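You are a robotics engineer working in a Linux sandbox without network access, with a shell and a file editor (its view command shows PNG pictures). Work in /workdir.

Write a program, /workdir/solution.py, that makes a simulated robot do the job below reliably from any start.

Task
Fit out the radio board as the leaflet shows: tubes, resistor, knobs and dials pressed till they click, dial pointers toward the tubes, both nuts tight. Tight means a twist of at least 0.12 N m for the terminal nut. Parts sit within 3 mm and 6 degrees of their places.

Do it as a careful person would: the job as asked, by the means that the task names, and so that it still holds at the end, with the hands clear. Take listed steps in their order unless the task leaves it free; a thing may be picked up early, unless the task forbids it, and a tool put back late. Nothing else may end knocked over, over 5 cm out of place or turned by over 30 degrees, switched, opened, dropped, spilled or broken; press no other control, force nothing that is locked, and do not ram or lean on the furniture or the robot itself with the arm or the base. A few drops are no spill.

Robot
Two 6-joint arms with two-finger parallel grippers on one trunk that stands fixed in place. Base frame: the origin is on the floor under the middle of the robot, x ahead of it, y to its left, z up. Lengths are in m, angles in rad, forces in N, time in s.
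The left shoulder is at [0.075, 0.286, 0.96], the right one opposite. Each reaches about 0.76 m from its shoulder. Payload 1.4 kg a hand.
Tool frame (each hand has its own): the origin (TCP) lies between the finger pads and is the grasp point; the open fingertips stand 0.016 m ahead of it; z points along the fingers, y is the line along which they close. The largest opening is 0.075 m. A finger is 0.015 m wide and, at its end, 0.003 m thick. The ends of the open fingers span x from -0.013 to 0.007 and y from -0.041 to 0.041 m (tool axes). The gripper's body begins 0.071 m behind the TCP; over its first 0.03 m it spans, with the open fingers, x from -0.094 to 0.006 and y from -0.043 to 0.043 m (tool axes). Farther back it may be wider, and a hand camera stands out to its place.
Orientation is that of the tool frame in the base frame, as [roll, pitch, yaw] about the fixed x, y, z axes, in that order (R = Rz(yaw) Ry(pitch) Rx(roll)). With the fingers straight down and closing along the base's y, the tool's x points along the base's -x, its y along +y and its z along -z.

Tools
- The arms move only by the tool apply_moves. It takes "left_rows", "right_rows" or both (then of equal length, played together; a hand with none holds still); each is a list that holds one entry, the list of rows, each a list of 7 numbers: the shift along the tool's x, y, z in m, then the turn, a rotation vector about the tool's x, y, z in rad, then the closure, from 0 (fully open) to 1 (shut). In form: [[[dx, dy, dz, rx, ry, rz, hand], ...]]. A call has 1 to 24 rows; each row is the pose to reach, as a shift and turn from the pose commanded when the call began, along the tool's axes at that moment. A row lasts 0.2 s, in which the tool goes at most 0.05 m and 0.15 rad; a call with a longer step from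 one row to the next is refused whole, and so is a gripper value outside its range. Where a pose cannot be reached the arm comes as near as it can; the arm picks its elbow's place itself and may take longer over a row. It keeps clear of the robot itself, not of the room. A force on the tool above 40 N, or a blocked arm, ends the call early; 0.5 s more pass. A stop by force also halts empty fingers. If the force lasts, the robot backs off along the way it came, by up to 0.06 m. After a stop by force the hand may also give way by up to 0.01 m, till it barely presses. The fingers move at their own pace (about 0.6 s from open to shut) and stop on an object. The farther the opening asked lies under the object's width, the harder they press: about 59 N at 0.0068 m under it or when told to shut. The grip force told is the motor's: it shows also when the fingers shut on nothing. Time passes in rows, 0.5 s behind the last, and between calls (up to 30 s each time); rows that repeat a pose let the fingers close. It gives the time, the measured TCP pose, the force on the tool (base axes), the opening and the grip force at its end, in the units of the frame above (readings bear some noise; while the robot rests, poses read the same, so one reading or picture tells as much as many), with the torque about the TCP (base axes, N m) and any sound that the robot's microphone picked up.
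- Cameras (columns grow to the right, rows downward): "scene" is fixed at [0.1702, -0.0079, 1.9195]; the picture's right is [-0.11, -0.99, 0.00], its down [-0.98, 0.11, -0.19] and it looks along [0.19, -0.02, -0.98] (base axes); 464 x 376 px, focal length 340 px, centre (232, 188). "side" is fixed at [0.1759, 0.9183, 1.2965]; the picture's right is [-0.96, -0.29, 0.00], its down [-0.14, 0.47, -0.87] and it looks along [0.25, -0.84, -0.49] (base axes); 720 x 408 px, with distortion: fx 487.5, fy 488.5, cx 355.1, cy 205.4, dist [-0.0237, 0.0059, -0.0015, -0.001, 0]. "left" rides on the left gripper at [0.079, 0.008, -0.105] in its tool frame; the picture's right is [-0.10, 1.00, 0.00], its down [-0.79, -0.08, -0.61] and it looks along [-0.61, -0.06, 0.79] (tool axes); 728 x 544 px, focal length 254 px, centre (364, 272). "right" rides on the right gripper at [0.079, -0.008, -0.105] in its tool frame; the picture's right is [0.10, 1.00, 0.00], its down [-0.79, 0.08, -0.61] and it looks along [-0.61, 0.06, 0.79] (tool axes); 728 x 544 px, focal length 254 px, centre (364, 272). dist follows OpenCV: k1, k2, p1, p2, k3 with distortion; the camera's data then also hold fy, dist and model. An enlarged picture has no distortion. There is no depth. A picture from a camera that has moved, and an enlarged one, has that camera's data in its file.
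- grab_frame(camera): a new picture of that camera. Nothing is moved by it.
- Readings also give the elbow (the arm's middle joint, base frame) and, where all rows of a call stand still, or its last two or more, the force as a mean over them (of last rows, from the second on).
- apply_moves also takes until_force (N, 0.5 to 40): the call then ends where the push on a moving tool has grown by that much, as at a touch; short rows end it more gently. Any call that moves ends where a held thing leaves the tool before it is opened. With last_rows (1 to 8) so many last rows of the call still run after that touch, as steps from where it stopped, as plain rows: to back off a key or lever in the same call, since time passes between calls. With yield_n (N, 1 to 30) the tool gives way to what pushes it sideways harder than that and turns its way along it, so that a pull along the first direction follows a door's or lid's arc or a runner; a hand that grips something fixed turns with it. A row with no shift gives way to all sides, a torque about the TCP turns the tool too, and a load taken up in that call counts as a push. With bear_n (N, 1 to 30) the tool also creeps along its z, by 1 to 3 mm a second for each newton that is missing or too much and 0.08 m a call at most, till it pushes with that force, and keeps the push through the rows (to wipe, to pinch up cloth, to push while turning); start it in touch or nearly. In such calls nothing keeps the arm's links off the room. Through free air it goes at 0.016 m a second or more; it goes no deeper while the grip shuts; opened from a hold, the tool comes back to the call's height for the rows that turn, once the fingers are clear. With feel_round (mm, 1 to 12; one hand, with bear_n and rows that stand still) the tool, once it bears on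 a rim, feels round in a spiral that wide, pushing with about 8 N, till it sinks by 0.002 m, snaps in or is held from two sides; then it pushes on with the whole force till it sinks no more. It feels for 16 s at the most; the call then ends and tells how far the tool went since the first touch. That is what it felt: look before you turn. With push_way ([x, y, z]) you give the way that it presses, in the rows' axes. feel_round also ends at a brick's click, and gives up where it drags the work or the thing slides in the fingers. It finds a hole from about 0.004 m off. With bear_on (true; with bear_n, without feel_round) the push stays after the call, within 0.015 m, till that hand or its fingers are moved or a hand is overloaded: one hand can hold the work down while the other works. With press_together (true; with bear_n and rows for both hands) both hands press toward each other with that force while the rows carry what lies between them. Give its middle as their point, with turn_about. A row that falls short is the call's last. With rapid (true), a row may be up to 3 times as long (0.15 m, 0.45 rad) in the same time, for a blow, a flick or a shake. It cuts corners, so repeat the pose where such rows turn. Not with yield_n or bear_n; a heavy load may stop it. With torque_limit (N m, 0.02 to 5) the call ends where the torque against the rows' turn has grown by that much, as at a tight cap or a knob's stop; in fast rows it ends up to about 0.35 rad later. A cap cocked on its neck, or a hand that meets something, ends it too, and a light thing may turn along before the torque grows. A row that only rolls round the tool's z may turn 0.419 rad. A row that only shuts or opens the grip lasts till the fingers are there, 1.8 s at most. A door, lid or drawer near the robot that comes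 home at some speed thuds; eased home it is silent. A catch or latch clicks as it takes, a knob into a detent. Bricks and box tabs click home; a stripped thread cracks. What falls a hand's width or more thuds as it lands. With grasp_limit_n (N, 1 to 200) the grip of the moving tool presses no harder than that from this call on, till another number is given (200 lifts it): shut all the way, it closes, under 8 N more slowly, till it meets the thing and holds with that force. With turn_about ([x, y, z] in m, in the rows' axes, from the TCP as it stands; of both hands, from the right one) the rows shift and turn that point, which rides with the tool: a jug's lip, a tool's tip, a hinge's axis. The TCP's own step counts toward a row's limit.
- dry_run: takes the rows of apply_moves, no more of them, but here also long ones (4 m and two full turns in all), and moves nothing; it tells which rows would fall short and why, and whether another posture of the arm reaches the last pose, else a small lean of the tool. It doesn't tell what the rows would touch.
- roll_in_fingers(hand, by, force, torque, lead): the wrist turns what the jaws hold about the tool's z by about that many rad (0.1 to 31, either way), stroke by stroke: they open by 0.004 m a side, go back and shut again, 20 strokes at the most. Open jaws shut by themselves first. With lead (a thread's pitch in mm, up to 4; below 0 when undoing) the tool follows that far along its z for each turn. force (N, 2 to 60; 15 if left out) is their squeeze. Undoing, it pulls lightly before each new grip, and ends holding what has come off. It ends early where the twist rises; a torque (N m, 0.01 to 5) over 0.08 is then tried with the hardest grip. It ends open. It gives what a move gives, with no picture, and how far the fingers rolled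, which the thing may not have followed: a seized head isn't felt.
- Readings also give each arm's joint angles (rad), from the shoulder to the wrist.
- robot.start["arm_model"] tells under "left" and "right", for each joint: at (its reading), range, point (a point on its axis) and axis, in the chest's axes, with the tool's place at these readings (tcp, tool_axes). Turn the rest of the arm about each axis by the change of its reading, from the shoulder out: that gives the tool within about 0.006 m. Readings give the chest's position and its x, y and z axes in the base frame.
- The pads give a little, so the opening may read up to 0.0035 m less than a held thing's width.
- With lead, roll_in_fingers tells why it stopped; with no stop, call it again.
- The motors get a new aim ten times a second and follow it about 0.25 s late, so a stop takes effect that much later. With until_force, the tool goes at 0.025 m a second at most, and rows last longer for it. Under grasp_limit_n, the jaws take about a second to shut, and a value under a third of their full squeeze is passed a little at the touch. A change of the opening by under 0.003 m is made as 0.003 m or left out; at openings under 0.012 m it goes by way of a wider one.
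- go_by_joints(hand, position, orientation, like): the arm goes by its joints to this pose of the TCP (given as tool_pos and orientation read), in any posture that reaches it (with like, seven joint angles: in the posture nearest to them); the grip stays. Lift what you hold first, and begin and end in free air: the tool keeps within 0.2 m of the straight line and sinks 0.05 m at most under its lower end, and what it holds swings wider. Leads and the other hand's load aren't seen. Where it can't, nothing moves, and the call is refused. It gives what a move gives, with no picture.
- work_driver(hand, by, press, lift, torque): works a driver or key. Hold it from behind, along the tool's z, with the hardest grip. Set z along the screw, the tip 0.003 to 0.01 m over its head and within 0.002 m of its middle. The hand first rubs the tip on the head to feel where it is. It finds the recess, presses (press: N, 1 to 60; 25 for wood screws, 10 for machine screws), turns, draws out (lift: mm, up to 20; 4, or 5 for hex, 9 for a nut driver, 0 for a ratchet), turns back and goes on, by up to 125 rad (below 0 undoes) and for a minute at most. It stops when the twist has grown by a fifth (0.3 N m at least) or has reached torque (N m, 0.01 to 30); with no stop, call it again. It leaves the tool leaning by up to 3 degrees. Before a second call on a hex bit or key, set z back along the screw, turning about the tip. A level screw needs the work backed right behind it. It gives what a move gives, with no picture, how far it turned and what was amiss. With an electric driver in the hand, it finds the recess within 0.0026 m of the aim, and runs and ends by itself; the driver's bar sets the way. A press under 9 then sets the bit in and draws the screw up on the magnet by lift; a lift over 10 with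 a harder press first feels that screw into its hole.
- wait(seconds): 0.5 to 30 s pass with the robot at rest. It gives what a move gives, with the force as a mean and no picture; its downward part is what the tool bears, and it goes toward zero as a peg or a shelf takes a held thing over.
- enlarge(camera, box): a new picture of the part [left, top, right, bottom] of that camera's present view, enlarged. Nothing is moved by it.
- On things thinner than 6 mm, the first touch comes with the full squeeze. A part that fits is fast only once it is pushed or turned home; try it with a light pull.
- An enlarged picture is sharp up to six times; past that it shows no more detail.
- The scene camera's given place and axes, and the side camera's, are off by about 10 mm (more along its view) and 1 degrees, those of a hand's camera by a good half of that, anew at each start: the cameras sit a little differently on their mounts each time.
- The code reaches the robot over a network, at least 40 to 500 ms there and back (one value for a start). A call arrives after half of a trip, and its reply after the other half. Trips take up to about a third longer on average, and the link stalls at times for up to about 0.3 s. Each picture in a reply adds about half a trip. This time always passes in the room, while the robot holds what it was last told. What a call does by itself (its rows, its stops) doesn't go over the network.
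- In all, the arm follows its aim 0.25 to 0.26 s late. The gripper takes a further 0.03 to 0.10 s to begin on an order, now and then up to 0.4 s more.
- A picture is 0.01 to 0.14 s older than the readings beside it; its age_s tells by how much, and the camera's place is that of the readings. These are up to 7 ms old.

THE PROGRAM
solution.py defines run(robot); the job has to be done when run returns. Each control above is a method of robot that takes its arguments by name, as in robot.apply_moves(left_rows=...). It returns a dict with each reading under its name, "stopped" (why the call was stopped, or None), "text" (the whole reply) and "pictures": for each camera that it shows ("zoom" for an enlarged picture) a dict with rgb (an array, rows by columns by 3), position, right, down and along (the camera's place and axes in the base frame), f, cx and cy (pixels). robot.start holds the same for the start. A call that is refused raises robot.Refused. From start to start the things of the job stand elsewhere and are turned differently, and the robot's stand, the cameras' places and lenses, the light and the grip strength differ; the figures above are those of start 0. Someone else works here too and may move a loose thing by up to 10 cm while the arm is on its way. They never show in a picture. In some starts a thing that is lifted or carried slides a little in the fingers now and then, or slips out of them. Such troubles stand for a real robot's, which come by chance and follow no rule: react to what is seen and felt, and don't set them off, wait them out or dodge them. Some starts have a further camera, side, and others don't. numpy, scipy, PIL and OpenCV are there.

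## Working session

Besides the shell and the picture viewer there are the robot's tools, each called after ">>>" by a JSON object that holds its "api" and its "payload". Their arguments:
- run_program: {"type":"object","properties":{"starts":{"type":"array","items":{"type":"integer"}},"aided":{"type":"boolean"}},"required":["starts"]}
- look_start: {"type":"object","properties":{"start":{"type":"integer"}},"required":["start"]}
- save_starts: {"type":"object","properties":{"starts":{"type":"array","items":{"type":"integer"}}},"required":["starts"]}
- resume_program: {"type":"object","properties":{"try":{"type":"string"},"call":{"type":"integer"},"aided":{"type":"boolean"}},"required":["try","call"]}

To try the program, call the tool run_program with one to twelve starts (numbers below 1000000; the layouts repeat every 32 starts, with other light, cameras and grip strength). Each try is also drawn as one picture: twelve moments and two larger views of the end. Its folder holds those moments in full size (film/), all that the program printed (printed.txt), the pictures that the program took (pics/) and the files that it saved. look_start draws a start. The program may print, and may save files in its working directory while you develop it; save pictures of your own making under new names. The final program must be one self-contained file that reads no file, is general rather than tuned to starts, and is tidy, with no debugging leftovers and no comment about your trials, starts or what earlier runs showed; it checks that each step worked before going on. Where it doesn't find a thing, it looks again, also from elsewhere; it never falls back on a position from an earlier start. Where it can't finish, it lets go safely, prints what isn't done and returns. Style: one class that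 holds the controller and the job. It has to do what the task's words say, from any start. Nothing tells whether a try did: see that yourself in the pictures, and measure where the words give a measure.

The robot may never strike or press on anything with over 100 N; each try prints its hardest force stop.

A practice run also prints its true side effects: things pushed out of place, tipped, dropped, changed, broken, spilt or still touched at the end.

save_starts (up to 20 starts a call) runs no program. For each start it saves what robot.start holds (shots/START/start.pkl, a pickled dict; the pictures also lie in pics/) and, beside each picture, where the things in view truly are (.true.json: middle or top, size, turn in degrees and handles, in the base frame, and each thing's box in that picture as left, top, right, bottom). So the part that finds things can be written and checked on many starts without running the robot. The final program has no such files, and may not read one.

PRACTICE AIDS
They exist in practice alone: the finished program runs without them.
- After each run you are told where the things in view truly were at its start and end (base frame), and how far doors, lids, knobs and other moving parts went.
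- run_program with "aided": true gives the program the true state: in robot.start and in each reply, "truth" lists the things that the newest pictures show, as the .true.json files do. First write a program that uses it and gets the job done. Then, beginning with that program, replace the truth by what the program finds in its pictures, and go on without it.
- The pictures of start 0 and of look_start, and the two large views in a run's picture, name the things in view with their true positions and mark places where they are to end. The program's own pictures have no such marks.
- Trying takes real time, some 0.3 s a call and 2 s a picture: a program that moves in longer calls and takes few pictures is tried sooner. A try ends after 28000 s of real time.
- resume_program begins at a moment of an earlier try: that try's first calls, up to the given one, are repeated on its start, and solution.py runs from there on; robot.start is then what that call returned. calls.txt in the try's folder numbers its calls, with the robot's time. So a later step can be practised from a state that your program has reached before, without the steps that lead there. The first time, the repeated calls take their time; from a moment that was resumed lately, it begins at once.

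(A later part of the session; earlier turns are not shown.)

View /workdir/tmp/m.png

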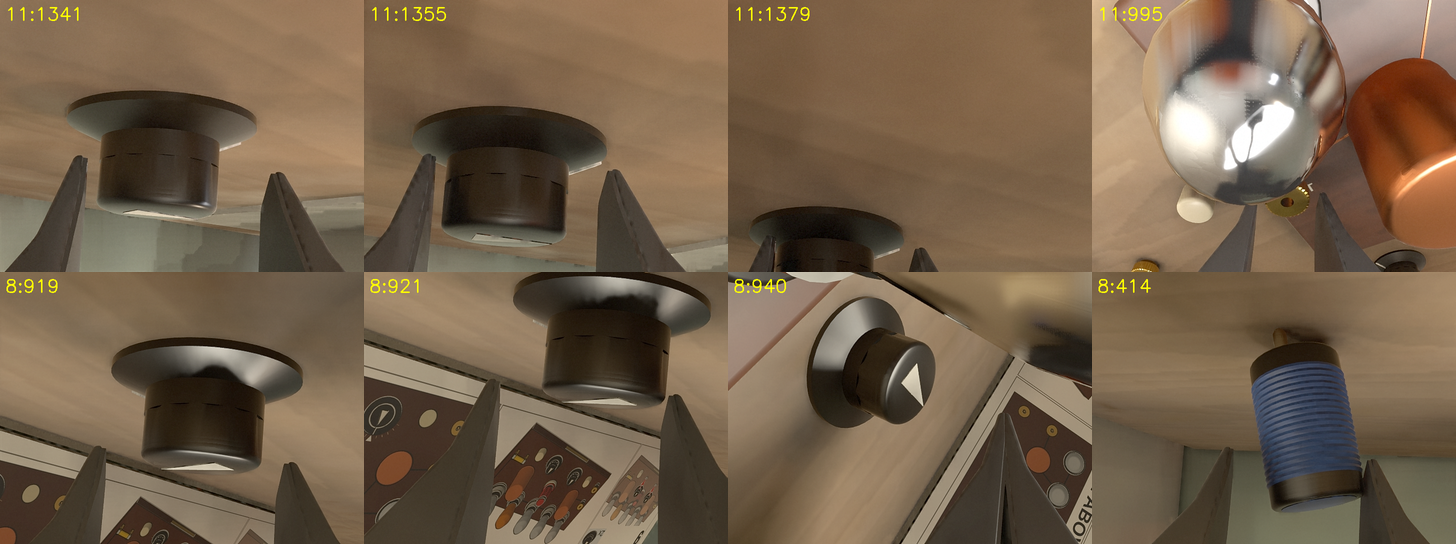

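```bash
cd /workdir; wc src/*.py; cat src/a_head.py src/b_model.py
```

```text
   174    940   6487 src/a_head.py
   542   4065  29221 src/b_model.py
   160   1213   8849 src/b_search.py
   236   1365  12785 src/c_control.py
   238   1786  15503 src/d_plan.py
   157   1105   9352 src/e_find.py
   253   1581  13291 src/f_handle.py
   149    664   6523 src/g_job.py
  1909  12719 102011 total
"""Fit out the breadboard radio in the order of its leaflet.

Both arms calibrate themselves on the board's markings, find the loose parts
with the hand cameras and fit them one by one under visual control.
Poses are 4x4 matrices in the base frame and may come in batches.
"""
from contextlib import suppress
from types import SimpleNamespace

import cv2
import numpy as np
from scipy.optimize import least_squares
from scipy.spatial.transform import Rotation

MM = 1e-3
DEG = np.pi / 180
X, Y, Z = 0, 1, 2


def turn(axis, angle):
    """Pose turned about one coordinate axis."""
    angle = np.asarray(angle, float)
    pose = np.tile(np.eye(4), angle.shape + (1, 1))
    i, j = (axis + 1) % 3, (axis + 2) % 3
    pose[..., i, i] = pose[..., j, j] = np.cos(angle)
    pose[..., j, i] = np.sin(angle)
    pose[..., i, j] = -np.sin(angle)
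    return pose


def shift(x=0.0, y=0.0, z=0.0):
    """Pose moved along the coordinate axes."""
    offset = np.stack(np.broadcast_arrays(x, y, z), -1)
    pose = np.tile(np.eye(4), offset.shape[:-1] + (1, 1))
    pose[..., :3, 3] = offset
    return pose


def invert(pose):
    inverse = np.array(pose)
    inverse[..., :3, :3] = np.swapaxes(pose[..., :3, :3], -1, -2)
    inverse[..., :3, 3:] = -inverse[..., :3, :3] @ pose[..., :3, 3:]
    return inverse


def to_pose(step):
    """Pose from a shift followed by a rotation vector."""
    step = np.asarray(step, float)
    pose = shift(step[..., 0], step[..., 1], step[..., 2])
    pose[..., :3, :3] = Rotation.from_rotvec(step[..., 3:]).as_matrix()
    return pose


def to_step(pose):
    return np.concatenate([pose[..., :3, 3], Rotation.from_matrix(pose[..., :3, :3]).as_rotvec()], -1)


def carry(pose, points):
    """Points of a frame, seen from the frame that the pose is given in."""
    return points @ np.swapaxes(pose[..., :3, :3], -1, -2) + pose[..., None, :3, 3]


def length(vectors):
    return np.linalg.norm(vectors, axis=-1)


def unit(vectors):
    return vectors / (length(vectors)[..., None] + 1e-12)


def grid(*axes):
    """All combinations of the given values, as one flat array for each axis."""
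    return [values.ravel() for values in np.meshgrid(*axes, indexing="ij")]


def wrap(angle, period=2 * np.pi):
    return (angle + period / 2) % period - period / 2


def first_of(entry):
    return entry[0]


def is_upright(pose):
    return pose[2, 2] > 0.7


def heading_of(pose):
    return np.arctan2(pose[1, 0], pose[0, 0])


def pointing(heading, lean, roll=0.0):
    """Tool orientation: fingers down, leaning toward a heading, camera behind them."""
    return turn(Z, heading) @ turn(Y, np.pi - np.asarray(lean)) @ turn(Z, roll)


# The robot. Each joint is given by its axis and its offset from the joint before.
SIDE = {"left": 1, "right": -1}
OTHER = {"left": "right", "right": "left"}
JOINTS = ((Z, shift()), (Y, shift(0.02)), (Y, shift(z=0.264)),
          (Y, shift(-0.06, 0, 0.245)), (X, shift(z=0.074)), (Z, shift()))
FLANGE = shift(0.044, 0, 0.1663)
LOWEST = np.array([-2.5, -1.5, 0.36, -1.51, -1.51, -2.03])
HIGHEST = np.array([2.5, 2.0, 2.95, 1.51, 1.51, 2.03])
STIFFNESS = np.array([80.0, 80.0, 80.0, 10.0, 10.0, 10.0])
FRICTION_LAG = np.array([0.15, 0.4, 0.3, 0.25, 0.2, 0.2]) * DEG
JOINT_STEP = np.array([0.14, 0.14, 0.16, 0.25, 0.25, 0.3])
RUN_UP = np.array([0.7, 1.2, 1.0, 1.6, 1.6, 1.6]) * DEG
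MASSES = ((1, 1.47, (0, 0, 0.132)), (2, 0.98, (-0.03, 0, 0.122)), (3, 0.47, (0, 0, 0.037)),
          (4, 0.4, (0, 0, 0.03)), (5, 0.7, (0.009, 0, 0.086)))
MOUNT = {"left": to_pose([0.0794, 0.0077, -0.1045, -0.4964, -0.5473, 1.6020]),
         "right": to_pose([0.0791, -0.0077, -0.1040, -0.5332, -0.4845, 1.4156])}
OPENING = 0.075
FINGERTIP = (0, 0, 11 * MM)
FREE = (0, 0, 0)
PARKED = np.array([0, -0.29, 2.0, 1.44, 0, 0])
# Spread of an arm's errors: joint offsets, sag, foot pose and camera mount.
ARM_SPREAD = np.r_[0.01, 0.02, 0.02, 0.05, 0.05, 0.05, 1e-6, 0.001, 0.002, 0.006, 0.015, 1e-6,
                   [0.004] * 3, 0.015, 0.02, 0.002, [0.005] * 3, [0.008] * 3]
# Corners (x, z, thickness) of a finger and (x, y, z) of the gripper's body.
FINGER = np.array([(6, 16, 3), (-7, 16, 3), (6, -10, 8), (6, -45, 21), (6, -62, 21),
                   (-67, -36, 12), (-100, -52, 21), (-100, -62, 21)]) * MM
BODY = np.array(grid((-96, 7), (-46, 46), (-60, -90))).T * MM


def outward(hand, x, y):
    """Heading from an arm's foot to a place."""
    return np.arctan2(y - 0.3 * SIDE[hand], x - 0.06)


def chain(angles):
    """Frames of the six joints and of the tool, seen from the arm's foot."""
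    frames = [np.eye(4)]
    for k, (axis, offset) in enumerate(JOINTS):
        frames.append(frames[-1] @ offset @ turn(axis, angles[..., k]))
    return frames[1:] + [frames[-1] @ FLANGE]


def solve_chain(pose):
    """Joint angles, elbow up, for a tool pose seen from the arm's foot; NaN out of reach."""
    wrist = pose @ invert(FLANGE)
    swing = np.arctan2(wrist[..., 1, 3], wrist[..., 0, 3])
    wrist = turn(Z, -swing) @ wrist
    pitch = np.arctan2(wrist[..., 0, 2], wrist[..., 2, 2]) % (2 * np.pi)
    out = wrist[..., 0, 3] - 0.02 - 0.074 * np.sin(pitch)
    up = wrist[..., 2, 3] - 0.074 * np.cos(pitch)
    upper, fore = 0.264, np.hypot(0.06, 0.245)
    cosine = (out ** 2 + up ** 2 - upper ** 2 - fore ** 2) / (2 * upper * fore)
    bend = np.where(abs(cosine) < 1, np.arccos(np.clip(cosine, -1, 1)), np.nan)
    shoulder = np.arctan2(out, up) - np.arctan2(fore * np.sin(bend), upper + fore * cosine)
    elbow = bend + np.arctan2(0.06, 0.245)
    return np.stack([swing, shoulder, elbow, pitch - shoulder - elbow, -np.arcsin(np.clip(wrist[..., 1, 2], -1, 1)),
                     np.arctan2(wrist[..., 1, 0], wrist[..., 1, 1])], -1)


def joint_torques(frames, point, force, joints=6):
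    """Torques that a force at a point puts on the first joints."""
    torques = np.zeros(point.shape[:-1] + (6,))
    for k in range(joints):
        moment = np.cross(point - frames[k][..., :3, 3], force)
        torques[..., k] = (moment * frames[k][..., :3, JOINTS[k][0]]).sum(-1)
    return torques


def weight_torques(angles):
    frames = chain(angles)
    return sum(joint_torques(frames, (frames[k] @ np.r_[centre, 1])[..., :3], (0, 0, -9.81 * mass), k + 1)
               for k, mass, centre in MASSES)


def finger_corners(width):
    """Corners of both fingers in the tool frame."""
    x, z, thickness = np.vstack([FINGER, FINGER * (1, 1, 0)]).T
    return [np.c_[x, side * (width / 2 + thickness), z] for side in (-1, 1)]


# Colours are square roots of RGB. Shiny surfaces take any colour, so they have none.
BLACK, WHITE, CREAM = (0.25, 0.25, 0.25), (0.95, 0.92, 0.88), (0.9, 0.85, 0.72)
MAHOGANY = (0.55, 0.42, 0.38)
BRASS, AMBER, COPPER, YELLOW = (0.72, 0.58, 0.3), (0.82, 0.56, 0.25), (0.75, 0.45, 0.28), (0.95, 0.8, 0.3)
GREEN, RED, BLUE = (0.42, 0.65, 0.42), (0.8, 0.38, 0.36), (0.42, 0.52, 0.78)
SHINY = (np.nan,) * 3


def turned(*outline):
    """Solid of revolution from nodes (radius mm, height mm, colour up to the next node)."""
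    outline = outline if outline[0][1] == outline[1][1] else ((0, *outline[0][1:]), *outline)
    nodes = np.array([node[:2] for node in outline]) * MM
    return SimpleNamespace(nodes=nodes, colours=np.array([node[2] for node in outline[:-1]]),
                           radius=nodes[:, 0].max(), height=nodes[:, 1].max())


def outer_radius(solid, heights):
    rising = solid.nodes[:solid.nodes[:, 1].argmax() + 1]
    return np.interp(heights, rising[:, 1], rising[:, 0], left=0, right=0)


def is_hidden(solid, points, eye):
    sight = points[:, None] + unit(eye - points)[:, None] * np.geomspace(0.002, 0.08, 14)[:, None]
    return (length(sight[..., :2]) < outer_radius(solid, sight[..., 2]) - 0.3 * MM).any(1)


def solid_edges(solid, eye, backdrop, spacing=2 * MM):
    """Visible edges of a turned solid as rows of point, tangent and contrast (right minus left)."""
    nodes, colours = solid.nodes, solid.colours
    slopes = np.diff(nodes, axis=0)
    normals = unit(slopes[:, ::-1] * (1, -1))
    distance, bearing = np.hypot(eye[0], eye[1]), np.arctan2(eye[1], eye[0])
    rows = [np.zeros((0, 9))]
    for k in range(1, len(slopes)):
        radius, height = nodes[k]
        angle = np.linspace(0, 2 * np.pi, max(8, int(2 * np.pi * radius / spacing)), endpoint=False)
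        below, above = normals[k - 1:k + 1] @ [distance * np.cos(angle - bearing) - radius,
                                               np.full_like(angle, eye[2] - height)] > 0
        convex = slopes[k - 1, 0] * slopes[k, 1] > slopes[k - 1, 1] * slopes[k, 0]
        painted = not np.array_equal(colours[k - 1], colours[k], equal_nan=True)
        contrast = np.where(below[:, None], colours[k - 1], backdrop) - np.where(above[:, None], colours[k], backdrop)
        tangent = np.c_[-np.sin(angle), np.cos(angle), 0 * angle]
        ring = np.c_[radius * np.cos(angle), radius * np.sin(angle), height + 0 * angle, tangent, contrast]
        rows.append(ring[(below & above & painted) | ((below != above) & convex)])
    for k in np.flatnonzero(normals[:, 0] > 0.1):
        cosine = normals[k] @ (nodes[k] - (0, eye[2])) / (normals[k, 0] * distance + 1e-12)
        count = round(length(slopes[k]) / spacing)
        if abs(cosine) < 1 and count:
            radius, height = (nodes[k] + (np.arange(count)[:, None] + 0.5) / count * slopes[k]).T
            for side in (-1, 1):
                angle = bearing + side * np.arccos(cosine)
                out = np.array([np.cos(angle), np.sin(angle)])
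                shared = np.r_[side * unit(np.r_[slopes[k, 0] * out, slopes[k, 1]]), backdrop - colours[k]]
                rows.append(np.c_[radius[:, None] * out, height, np.tile(shared, (count, 1))])
    edges = np.vstack(rows)
    return edges[~is_hidden(solid, edges[:, :3], eye)]


def outline_edges(corners, contrast, count=3):
    """Edges of a flat mark whose corners (mm) run counter-clockwise; contrast is outside minus inside."""
    corners = np.array(corners, float) * MM
    sides = np.roll(corners, -1, 0) - corners
    return np.array([np.r_[corner + side * share, unit(side), contrast] for corner, side in zip(corners, sides)
                     for share in np.linspace(0, 1, count + 2)[1:-1] if length(side) > 2 * MM])


def carry_edges(pose, edges):
    return np.c_[carry(pose, edges[:, :3]), edges[:, 3:6] @ pose[:3, :3].T, edges[:, 6:]]


# The board. Its frame lies in the middle of its top, x along it, y toward the tubes.
TABLE = 0.74
BOARD_TOP = 0.0243
SOCKETS = [(x, 64) for x in (-140, -70, 0, 70, 140)]
COIL_PLACES = [(-105, 0), (0, 0), (105, 0)]
SHAFTS = [(-113, -70), (113, -70), (-50, -62), (50, -62)]
POSTS = [(-168, -4), (-168, -66)]
CLIPS = (159.7, -35.8)
SOCKET = turned((22.8, 0, BLACK), (22.8, 3.3, BLACK), (21.6, 4.5, BLACK), (18.7, 4.5, SHINY), (18.7, 19.7, CREAM),
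                (15.3, 19.7, BLACK), (15.3, 4, BLACK))
SHAFT = turned((8.3, 0, SHINY), (8.3, 2.6, WHITE), (7.8, 3.3, WHITE), (3, 3.3, BRASS), (3, 12.9, BRASS), (1.7, 14.4, BRASS),
               (0, 14.4, BRASS))
POST = turned((8.9, 0, BLACK), (8.9, 6.5, BLACK), (8, 7.5, BLACK), (2.8, 7.5, BRASS), (2.8, 17, BRASS), (1.9, 18.6, BRASS),
              (0, 18.6, BRASS))
COIL_BASE = {colour: turned((20.7, 0, CREAM), (20.8, 7.5, CREAM), (19.2, 9.7, CREAM), (18.2, 9.7, colour),
                            (13.5, 9.7, CREAM), (0, 9.7, CREAM)) for colour in (GREEN, RED, BLUE)}
PIN_HOLE = turned((4, 9.7, CREAM), (2.5, 9.7, BLACK), (0, 9.7, BLACK))
FIXTURES = ([(SOCKET, x, y) for x, y in SOCKETS] + [(SHAFT, x, y) for x, y in SHAFTS] + [(POST, x, y) for x, y in POSTS]
            + [(COIL_BASE[colour], x, y) for colour, (x, y) in zip((GREEN, RED, BLUE), COIL_PLACES)]
            + [(PIN_HOLE, x + pin, y) for x, y in COIL_PLACES for pin in (-8, 8)])
PRINT = np.subtract(MAHOGANY, WHITE)
POINTER_MARK = outline_edges([(0, 24.2, 0), (4, 32.8, 0), (-4, 32.8, 0)], PRINT)
TICK_MARK = outline_edges([(0.4, 26.5, 0), (0.4, 30, 0), (-0.4, 30, 0), (-0.4, 26.5, 0)], PRINT, 1)
MARKS = np.vstack([carry_edges(shift(x * MM, -62 * MM) @ turn(Z, 15 * DEG * k), TICK_MARK if k else POINTER_MARK)
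                   for x in (-50, 50) for k in range(-5, 6)])


def board_edges(eye):
    return np.vstack([MARKS] + [carry_edges(shift(x * MM, y * MM), solid_edges(
        solid, eye - (x * MM, y * MM, 0), MAHOGANY, 4 * MM)) for solid, x, y in FIXTURES])


def project(view, points):
    """Picture coordinates of points; those behind the camera land far outside."""
    local = (points - view.pose[:3, 3]) @ view.pose[:3, :3]
    return local[..., :2] / np.maximum(local[..., 2:], 1e-4) * view.focal + view.centre - 0.5


def eye_in(view, pose):
    return (invert(pose) @ view.pose[:, 3])[:3]


def sample(image, pixels):
    pixels = np.clip(pixels, -9, 9999).astype(np.float32)
    return cv2.remap(image, pixels[..., 0], pixels[..., 1], cv2.INTER_LINEAR)


def blur(image, sigma):
    return cv2.GaussianBlur(image, (0, 0), sigma)


def blurred(view, sigma):
    """The view's image, smoothed by about so many pixels."""
    level = round(2 * np.log2(max(sigma, 0.7)))
    if level not in view.smoothed:
        view.smoothed[level] = blur(view.image, 2 ** (level / 2))
    return view.smoothed[level]


def hide(view, points):
    """Mark what the hull of these points covers in the view as not to be used."""
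    if ((points - view.pose[:3, 3]) @ view.pose[:3, 2]).min() > 0.005:
        hull = cv2.convexHull(np.clip(project(view, points), -2e4, 2e4).astype(np.int32))
        cv2.fillConvexPoly(view.clear, hull, 0)
        cv2.polylines(view.clear, [hull], True, 0, int(view.focal / 40))


def find_edges(view, edges, pose, reach):
    """Look across each edge for steps in colour; rows of gradient, noise, three offsets and their strengths."""
    rays = edges[:, :3] - eye_in(view, pose)
    across = unit(np.cross(rays, edges[:, 3:6]))
    middle = project(view, carry(pose, edges[:, :3]))
    stride = (project(view, carry(pose, edges[:, :3] + across * 1e-4)) - middle) * 1e4
    usable = sample(view.clear, middle[None])[0] == 255 if len(edges) else np.zeros(0, bool)
    if not usable.any():
        return np.zeros((0, 13))
    edges, across, middle, stride = edges[usable], across[usable], middle[usable], stride[usable]
    pixel = 1 / length(stride)
    reach = np.maximum(reach, 1.5 * pixel)
    step = np.maximum(reach / 12, 0.5 * pixel)
    offsets = step[:, None] * np.arange(-18, 19)
    profile = sample(blurred(view, np.median(step / pixel)), middle[:, None] + offsets[..., None] * stride[:, None])
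    change = (profile[:, 4:] - profile[:, :-4]) * max(0.6 / profile.mean(), 1)
    expected = (change * unit(np.nan_to_num(edges[:, None, 6:]))).sum(-1)
< truncated lines 341-451 >
... arm with these errors at these motor angles."""
    bent = angles + errors[:6] + errors[6:12] * weight_torques(angles)
    return foot_pose(hand, errors) @ chain(bent)[-1]


def foot_pose(hand, errors):
    return shift(0.06, 0.3 * SIDE[hand], 0.96) @ to_pose(errors[12:18])


def camera_mount(hand, errors):
    return MOUNT[hand] @ to_pose(errors[18:24])


NO_ERRORS = np.zeros(24)


def block(pose, half_x, half_y, bottom, top, radius=0.0):
    """Obstacle: an upright box in the pose's frame, widened by a radius; a cylinder where the box is thin."""
    return invert(pose @ shift(z=(bottom + top) / 2)), np.array([half_x, half_y, (top - bottom) / 2]), radius


def distance_to(obstacles, points):
    """Distance from each point to the table or the nearest obstacle; those far from it are left out."""
    flat = points.reshape(-1, 3)
    columns, nearest = np.ascontiguousarray(flat.T, np.float32), flat[:, 2] - TABLE
    for inverse, half, radius in obstacles:
        centre = -inverse[:3, 3] @ inverse[:3, :3]
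        reach = half @ abs(inverse[:3, :3]) + radius + 0.05
        near = np.flatnonzero(columns[2] < np.float32(centre[2] + reach[2]))
        for axis in (Y, X):
            near = near[abs(columns[axis, near] - centre[axis]) < reach[axis]]
        if len(near):
            x, y, z = abs(inverse[:3, :3] @ columns[:, near] + inverse[:3, 3:]) - half[:, None]
            side = np.hypot(np.maximum(x, 0), np.maximum(y, 0)) + np.minimum(np.maximum(x, y), 0) - radius
            outside = np.hypot(np.maximum(side, 0), np.maximum(z, 0))
            nearest[near] = np.minimum(nearest[near], outside + np.minimum(np.maximum(side, z), 0))
    return nearest.reshape(points.shape[:-1])


# Balls that cover a finger (x, z, radius) and the rest of the hand (x, y, z, radius).
FINGER_BALLS = np.array([
    (4.5, 14.5, 1.6), (-5.5, 14.5, 1.6), (4, 8, 2.2), (-12, 7, 2.2), (3, 0, 3), (-7, 0, 3), (-19, 0, 3), (2, -9, 4),
    (-12, -11, 4), (-28, -9, 4), (1, -20, 5.5), (-19, -23, 6), (-38, -19, 5), (-1, -33, 8), (-30, -36, 8),
    (-52, -31, 6), (-4, -51, 11), (-25, -52, 11), (-48, -50, 11), (-70, -48, 10), (-91, -55, 10)]) * MM
HAND_BALLS = np.array(
    [(x, y, -75, 18) for x in (-80, -44, -8) for y in (-32, 0, 32)] + [(-44, 0, z, 34) for z in (-105, -135, -166)]
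    + [(-84, 0, -100, 18), (0, 0, -113, 12), (28, 0, -114, 12), (56, 0, -115, 14), (88, 0, -117, 23)]) * MM
LINK_BALLS = {3: np.array([(0, 0, 0, 42), (-55, 0, 74, 38), (-55, 0, 35, 32)]) * MM,
              2: np.array([(-60, 0, 185, 34), (-60, 0, 125, 34)]) * MM}


def hand_balls(width):
    x, z, radius = FINGER_BALLS.T
    return np.vstack([np.c_[x, side * (width / 2 + radius), z, radius] for side in (-1, 1)] + [HAND_BALLS])


def place_block(pose, item):
    return item[0] @ invert(pose), item[1], item[2]


def peg(x, y, radius, top, bottom=0):
    return block(shift(x * MM, y * MM), 0, 0, bottom * MM, top * MM, radius * MM)


CLIP_BLOCKS = [block(shift((CLIPS[0] + x) * MM, (CLIPS[1] + y) * MM), 2.9 * MM, half * MM, 0, top * MM)
               for x in (-17, 17) for y, half, top in ((-6.8, 1.4, 13.2), (6.8, 1.4, 13.2), (0, 8, 7.5))]
BOARD_BLOCKS = ([block(shift(), 0.19, 0.1, -BOARD_TOP, 0)] + CLIP_BLOCKS
                + [peg(x, y, 20, 20) for x, y in SOCKETS] + [peg(x, y, 21.5, 10) for x, y in COIL_PLACES]
                + [peg(x, y, 3, 14.5) for x, y in SHAFTS] + [peg(x, y, 3, 18.6) for x, y in POSTS]
                + [peg(x, y, 9, 7.5) for x, y in POSTS])


# The parts. Their frames lie in the middle of their feet, z along their axes.
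def kind(name, solid, bands, grip, looks, rests, extras=(), marks=np.zeros((0, 9)), period=0.0):
    """A kind of part, covered by bands and held by its grip band; each is radius, bottom and top in mm.

    Extras are further solids with their x in mm. The period is the turn after which it looks the same.
    """
    balls = [(0, 0, height, radius) for radius, bottom, top in bands for height in
             np.linspace(bottom + min(radius, top - bottom) / 2, top - min(radius, top - bottom) / 2, 3)]
    return SimpleNamespace(name=name, solid=solid, extras=extras, marks=marks, period=period, grip=np.array(grip) * MM,
                           looks=looks, rests=rests,
                           blocks=[peg(0, 0, radius, top, bottom) for radius, bottom, top in bands],
                           balls=np.array(balls) * MM, height=bands[-1][2] * MM, radius=max(bands)[0] * MM)


def lying(middle, radius, tilt=90):
    """Rest pose of a part on its side, this far along its axis over the origin."""
    return shift(z=radius * MM) @ turn(Y, tilt * DEG) @ shift(z=-middle * MM)


UPRIGHT, ON_PINS, IN_RACK, ANY_GREY = shift(), shift(), shift(z=5 * MM), "dark grey pale"


def tube(name, colour, tints):
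    return kind(name, turned((14.3, 0, BLACK), (15, 0.8, BLACK), (15, 25, BLACK), (14.2, 25, colour), (19.1, 55, colour),
                             (19.1, 71, colour), (12.5, 84.5, colour), (6, 88.7, colour), (0, 90, colour)),
                [(15, 0, 30), (19.2, 30, 90)], (19.1, 55, 71),
                [(8, "dark grey"), (18, "dark grey"), (40, tints), (58, tints), (76, tints)], [lying(45, 18.2, 86), UPRIGHT, IN_RACK])


def coil(name, colour):
    return kind(name, turned((14.6, 9, BLACK), (14.6, 15.2, colour), (15, 15.8, colour), (15, 48.4, colour),
                             (14.6, 48.9, BLACK), (14.6, 54.6, BLACK), (13.2, 56, BLACK), (11.6, 56, colour), (0, 56, colour)),
                [(10, 0, 9), (15, 9, 56)], (15, 20, 54), [(along, name.split()[0]) for along in (23, 32, 41)],
                [ON_PINS, lying(32, 15)], [(PIN, -8), (PIN, 8)], period=np.pi)


PIN = turned((1, 0, SHINY), (2, 1.8, SHINY), (2, 9, SHINY))
DIAL_MARKS = np.vstack([
    outline_edges([(0, 13, 24.3), (-4.7, -7.2, 24.3), (4.7, -7.2, 24.3)], np.subtract(BLACK, WHITE), 10),
    outline_edges([(0.6, 16, 6.8), (0.6, 23, 3.4), (-0.6, 23, 3.4), (-0.6, 16, 6.8)], np.subtract(BLACK, WHITE))])
# The kinds that are easiest to tell come first.
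KINDS = {k.name: k for k in (
    coil("green coil", GREEN), coil("red coil", RED), coil("blue coil", BLUE), tube("amber tube", AMBER, "amber"),
    kind("can", turned((24.5, 0, COPPER), (24.3, 63.5, COPPER), (23.7, 65.3, COPPER), (22, 66, COPPER), (0, 66, COPPER)),
         [(24.5, 0, 66)], (24.5, 15, 63), [(8, "copper"), (30, "copper amber"), (60, "copper amber pale grey")], [UPRIGHT]),
    kind("dial", turned((24, 0, BLACK), (24, 2.5, BLACK), (14.7, 7, BLACK), (14.7, 21.5, BLACK), (14, 23.3, BLACK),
                        (12.2, 24, BLACK), (0, 24, BLACK)), [(24, 0, 4), (19, 0, 6), (14.7, 6, 24)], (15, 8, 22),
         [(9, "dark grey")], [UPRIGHT], marks=DIAL_MARKS, period=2 * np.pi),
    tube("silvered tube", SHINY, ANY_GREY),
    kind("knob", turned((12.45, 0, CREAM), (12.4, 17, CREAM), (11.4, 18.8, CREAM), (9.7, 19.5, CREAM), (0, 19.5, CREAM)),
         [(12.5, 0, 19.5)], (12.5, 2, 17.5), [(9, "pale grey"), (17, "pale grey")], [UPRIGHT]),
    kind("nut", turned((7.8, 0, BRASS), (7.8, 4.5, BRASS), (11.3, 4.5, BRASS), (11.3, 12, BRASS), (10.6, 13, BRASS),
                       (3.3, 13, BLACK), (3.3, 0, BLACK)), [(11.5, 0, 13)], (11.4, 4.5, 13),
         [(9, "yellow amber pale grey")], [UPRIGHT]),
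    kind("resistor", turned((5, 0, SHINY), (5, 7.2, YELLOW), (5, 36.8, SHINY), (5, 44, SHINY), (0, 44, SHINY)),
         [(5, 0, 44)], (5, 10, 34), [(3, ANY_GREY), (12, "yellow"), (22, "yellow"), (32, "yellow"), (41, ANY_GREY)],
         [lying(22, 5)]))}


def telling_edges(kind_of_part, eye):
    """Visible edges that tell how a part is spun about its axis."""
    edges = np.vstack([kind_of_part.marks] + [carry_edges(shift(x * MM), solid_edges(
        solid, eye - (x * MM, 0, 0), np.array(SHINY), 0.75 * MM)) for solid, x in kind_of_part.extras])
    return edges[~is_hidden(kind_of_part.solid, edges[:, :3], eye)]


def part_edges(kind_of_part, eye):
    return np.vstack([solid_edges(kind_of_part.solid, eye, np.array(SHINY), 1.5 * MM), telling_edges(kind_of_part, eye)])


def find_spin(view, kind_of_part, pose):
    """By how much the spin at which a part's pins or marks show best beats any other, and the pose so spun."""
    spins = np.arange(-kind_of_part.period / 2, kind_of_part.period / 2, 3 * DEG)
    scores = np.zeros(len(spins))
    for k, spun in enumerate(pose @ turn(Z, spins)):
        found = find_edges(view, telling_edges(kind_of_part, eye_in(view, spun)), spun, 0.6 * MM)
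        near = np.exp(-0.5 * (found[:, 7:10] / (2 * found[:, 6:7])) ** 2)
        scores[k] = ((found[:, 10:] * near).max(1) - 0.2).sum()
    best = scores.argmax()
    apart = abs(wrap(spins - spins[best], kind_of_part.period)) > 25 * DEG
    return scores[best] - max(scores[apart].max(), 0), pose @ turn(Z, spins[best])


# The flat face of a finger: rows (a, b, c) of a x + b z < c.
PAD = np.array([(1, 0, 5 * MM), (0, 1, 15 * MM), (0, -1, 8 * MM), (-1, 0, 12 * MM), (-0.65, 0.76, 15.5 * MM)])


def to_grasps(kind_of_part, values):
    """Tool poses in a part's frame that close across its axis, and how much of its grip band lies on the pads.

    Values run from 0 to 1: the height in the band, the heading, the lean and the place on the pad.
    """
    _, bottom, top = kind_of_part.grip
    height, heading, lean, x, z = np.moveaxis(values, -1, 0)
    grasps = (shift(z=bottom + height * (top - bottom)) @ pointing(2 * np.pi * heading, 5.4 * lean - 2.7)
              @ shift((6 - 10 * x) * MM, 0, (4 - 18 * z) * MM))
    band = carry(invert(grasps), np.linspace((0, 0, bottom), (0, 0, top), 24))
    return grasps, (band[..., ::2] @ PAD[:, :2].T < PAD[:, 2]).all(-1).mean(-1) * (top - bottom)


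def to_touches(kind_of_part, pose, headings, leans, rolls):
    """Tool poses that lay a flat side of the shut fingertips on a part's far edge, and the way that side faces."""
    tools = pointing(headings, leans, rolls)
    across = np.c_[np.cos(rolls), -np.sin(rolls), 0 * rolls]
    facing = (tools[:, :3, :3] @ unit(across + abs(across[:, 1:2]) * (0, 0, 0.19))[..., None])[..., 0]
    radius, height = np.repeat(kind_of_part.solid.nodes, 36, 0).T
    angle = np.arange(len(radius)) * 10 * DEG
    surface = carry(pose, np.c_[radius * np.cos(angle), radius * np.sin(angle), height])
    depth = facing @ surface.T
    weights = np.exp((depth.min(1, keepdims=True) - depth) / (0.2 * MM))
    spots = (tools[:, :3, :3] @ (across * (6 * MM, 4 * MM, 0) + FINGERTIP)[..., None])[..., 0]
    tools[:, :3, 3] = weights @ surface / weights.sum(1, keepdims=True) - spots
    return tools, facing


def jaws(kind_of_part, gap):
    """Opening that leaves this gap on each side of a part."""
    return min(2 * (kind_of_part.grip[0] + gap), OPENING)


def corners_of(kind_of_part, pose, margin=0.0):
    reach = kind_of_part.radius + margin
    return carry(pose, np.array(grid((-reach, reach), (-reach, reach), (-margin, kind_of_part.height + margin))).T)


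def middle_of(kind_of_part, pose):
    return (pose @ (0, 0, kind_of_part.height / 2, 1))[..., :3]


def blocks_of(kind_of_part, pose):
    return [place_block(pose, item) for item in kind_of_part.blocks]


def square_round(point, half):
    return point + np.array(grid((-half, half), (-half, half), (0,))).T


def fit_part(view, kind_of_part, pose, information, reaches, slack=0.0):
    fit = fit_edges([view], lambda eye: part_edges(kind_of_part, eye), pose, information, reaches, slack)
    fit.pose = settle_spin(kind_of_part, fit.pose, pose)
    return fit


def reframe(information, pose):
    """Information about moves in an outer frame, restated for moves of a frame at this pose in it."""
    rotation = pose[:3, :3]
    change = np.block([[rotation, np.cross(pose[:3, 3], rotation.T).T], [np.zeros((3, 3)), rotation]])
    return change.T @ information @ change


def resting(kind_of_part, pose, across, up, tilt, yaw):
    """Prior for a part on a level top, from spreads (mm, degrees) about its middle in the room's axes."""
    return reframe(certainty(across, across, up, tilt, tilt, yaw), shift(*-middle_of(kind_of_part, pose)) @ pose)


def block_points(item):
    """Points whose hull is a round obstacle."""
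    inverse, half, radius = item
    angle, z = grid(np.arange(12) * np.pi / 6, (-half[2], half[2]))
    return carry(invert(inverse), np.c_[radius * np.cos(angle), radius * np.sin(angle), z])


def settle_spin(kind_of_part, pose, like):
    """The same pose, with a round part spun about its axis to be most like another."""
    return pose if kind_of_part.period else pose @ turn(Z, -heading_of(invert(like) @ pose))


def place(name, x, y, z, entry, snaps=False, unguided=None, above=0, pose=shift()):
    """Where a part belongs (mm); it meets its mount so much higher, and may have to start from farther above.

    Most mounts guide their part once it has entered. An unguided part is lowered by sight to the given height.
    """
    return SimpleNamespace(kind=KINDS[name], seat=shift(x * MM, y * MM, z * MM) @ pose, entry=entry * MM, snaps=snaps,
                           guided=unguided is None, lowered=(entry - 2 if unguided is None else unguided) * MM,
                           headroom=(max(entry, above) + 12) * MM)


ON_ITS_SIDE = turn(Y, np.pi / 2) @ shift(z=-KINDS["resistor"].height / 2)
PLACES = ([place("silvered tube", *SOCKETS[k], 5.7, 14, snaps=True) for k in (0, 1, 2, 4)]
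          + [place("amber tube", *SOCKETS[3], 5.7, 14, snaps=True)]
          + [place(colour + " coil", *spot, 1.2, 8.7) for colour, spot in zip(("green", "red", "blue"), COIL_PLACES)]
          + [place("can", *COIL_PLACES[k], 0, 9.7, unguided=-1, above=57) for k in (0, 2)]
          + [place("resistor", *CLIPS, 12.5, 5, snaps=True, unguided=3, pose=ON_ITS_SIDE)]
          + [place("nut", *spot, 13.2, 5.4) for spot in POSTS]
          + [place(name, *spot, 3.8, 10.6, snaps=True) for name, spot in zip(("knob", "knob", "dial", "dial"), SHAFTS)])
THREAD, PITCH, NOTCHES = 6 * MM, 1 * MM, 48
TWIST, AMPLE_TWIST = 0.12, 0.2
GAP, BACK_OFF, HOVER, LIFT = 6 * MM, 45 * MM, 6 * MM, 30 * MM
# Pushes that follow each other until a part clicks; those from the sides free one that jams.
PUSHES = ((0, 0, -13), (0, 0, -19), (0, 0, -25), (4, 0, -25), (0, 4, -25), (-4, 0, -25), (0, -4, -25), (0, 0, -31))
PLATFORM = block(shift(-0.1, 0), 0.26, 0.5, 0, 0.885)
# Tool places (x, y to the arm's side, heading, lean) that overlook the table, and the part of the picture to take.
OUTLOOKS = ((0.28, 0.14, -0.3, 0), (0.45, 0.06, -0.45, 0.4), (0.53, 0.26, -0.1, 0.42), (0.48, 0.32, 0.7, 0.3),
            (0.45, 0.3, 0, 0.15), (0.33, 0.33, 0.9, 0.05), (0.3, 0.3, 0.1, -0.1))
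WIDE = (110, 0, 618, 380)


def centred(grasp):
    """The grasp once the fingers have drawn the part's axis into the plane between them."""
    held = invert(grasp)
    axis, foot = held[:3, 2], held[:3, 3]
    level = unit(axis * (1, 0, 1))
    middle = foot - axis * (foot @ axis)
    return invert(shift(*middle * (1, 0, 1)) @ to_pose(np.r_[0, 0, 0, np.cross(axis, level)]) @ shift(*-middle) @ held)
```

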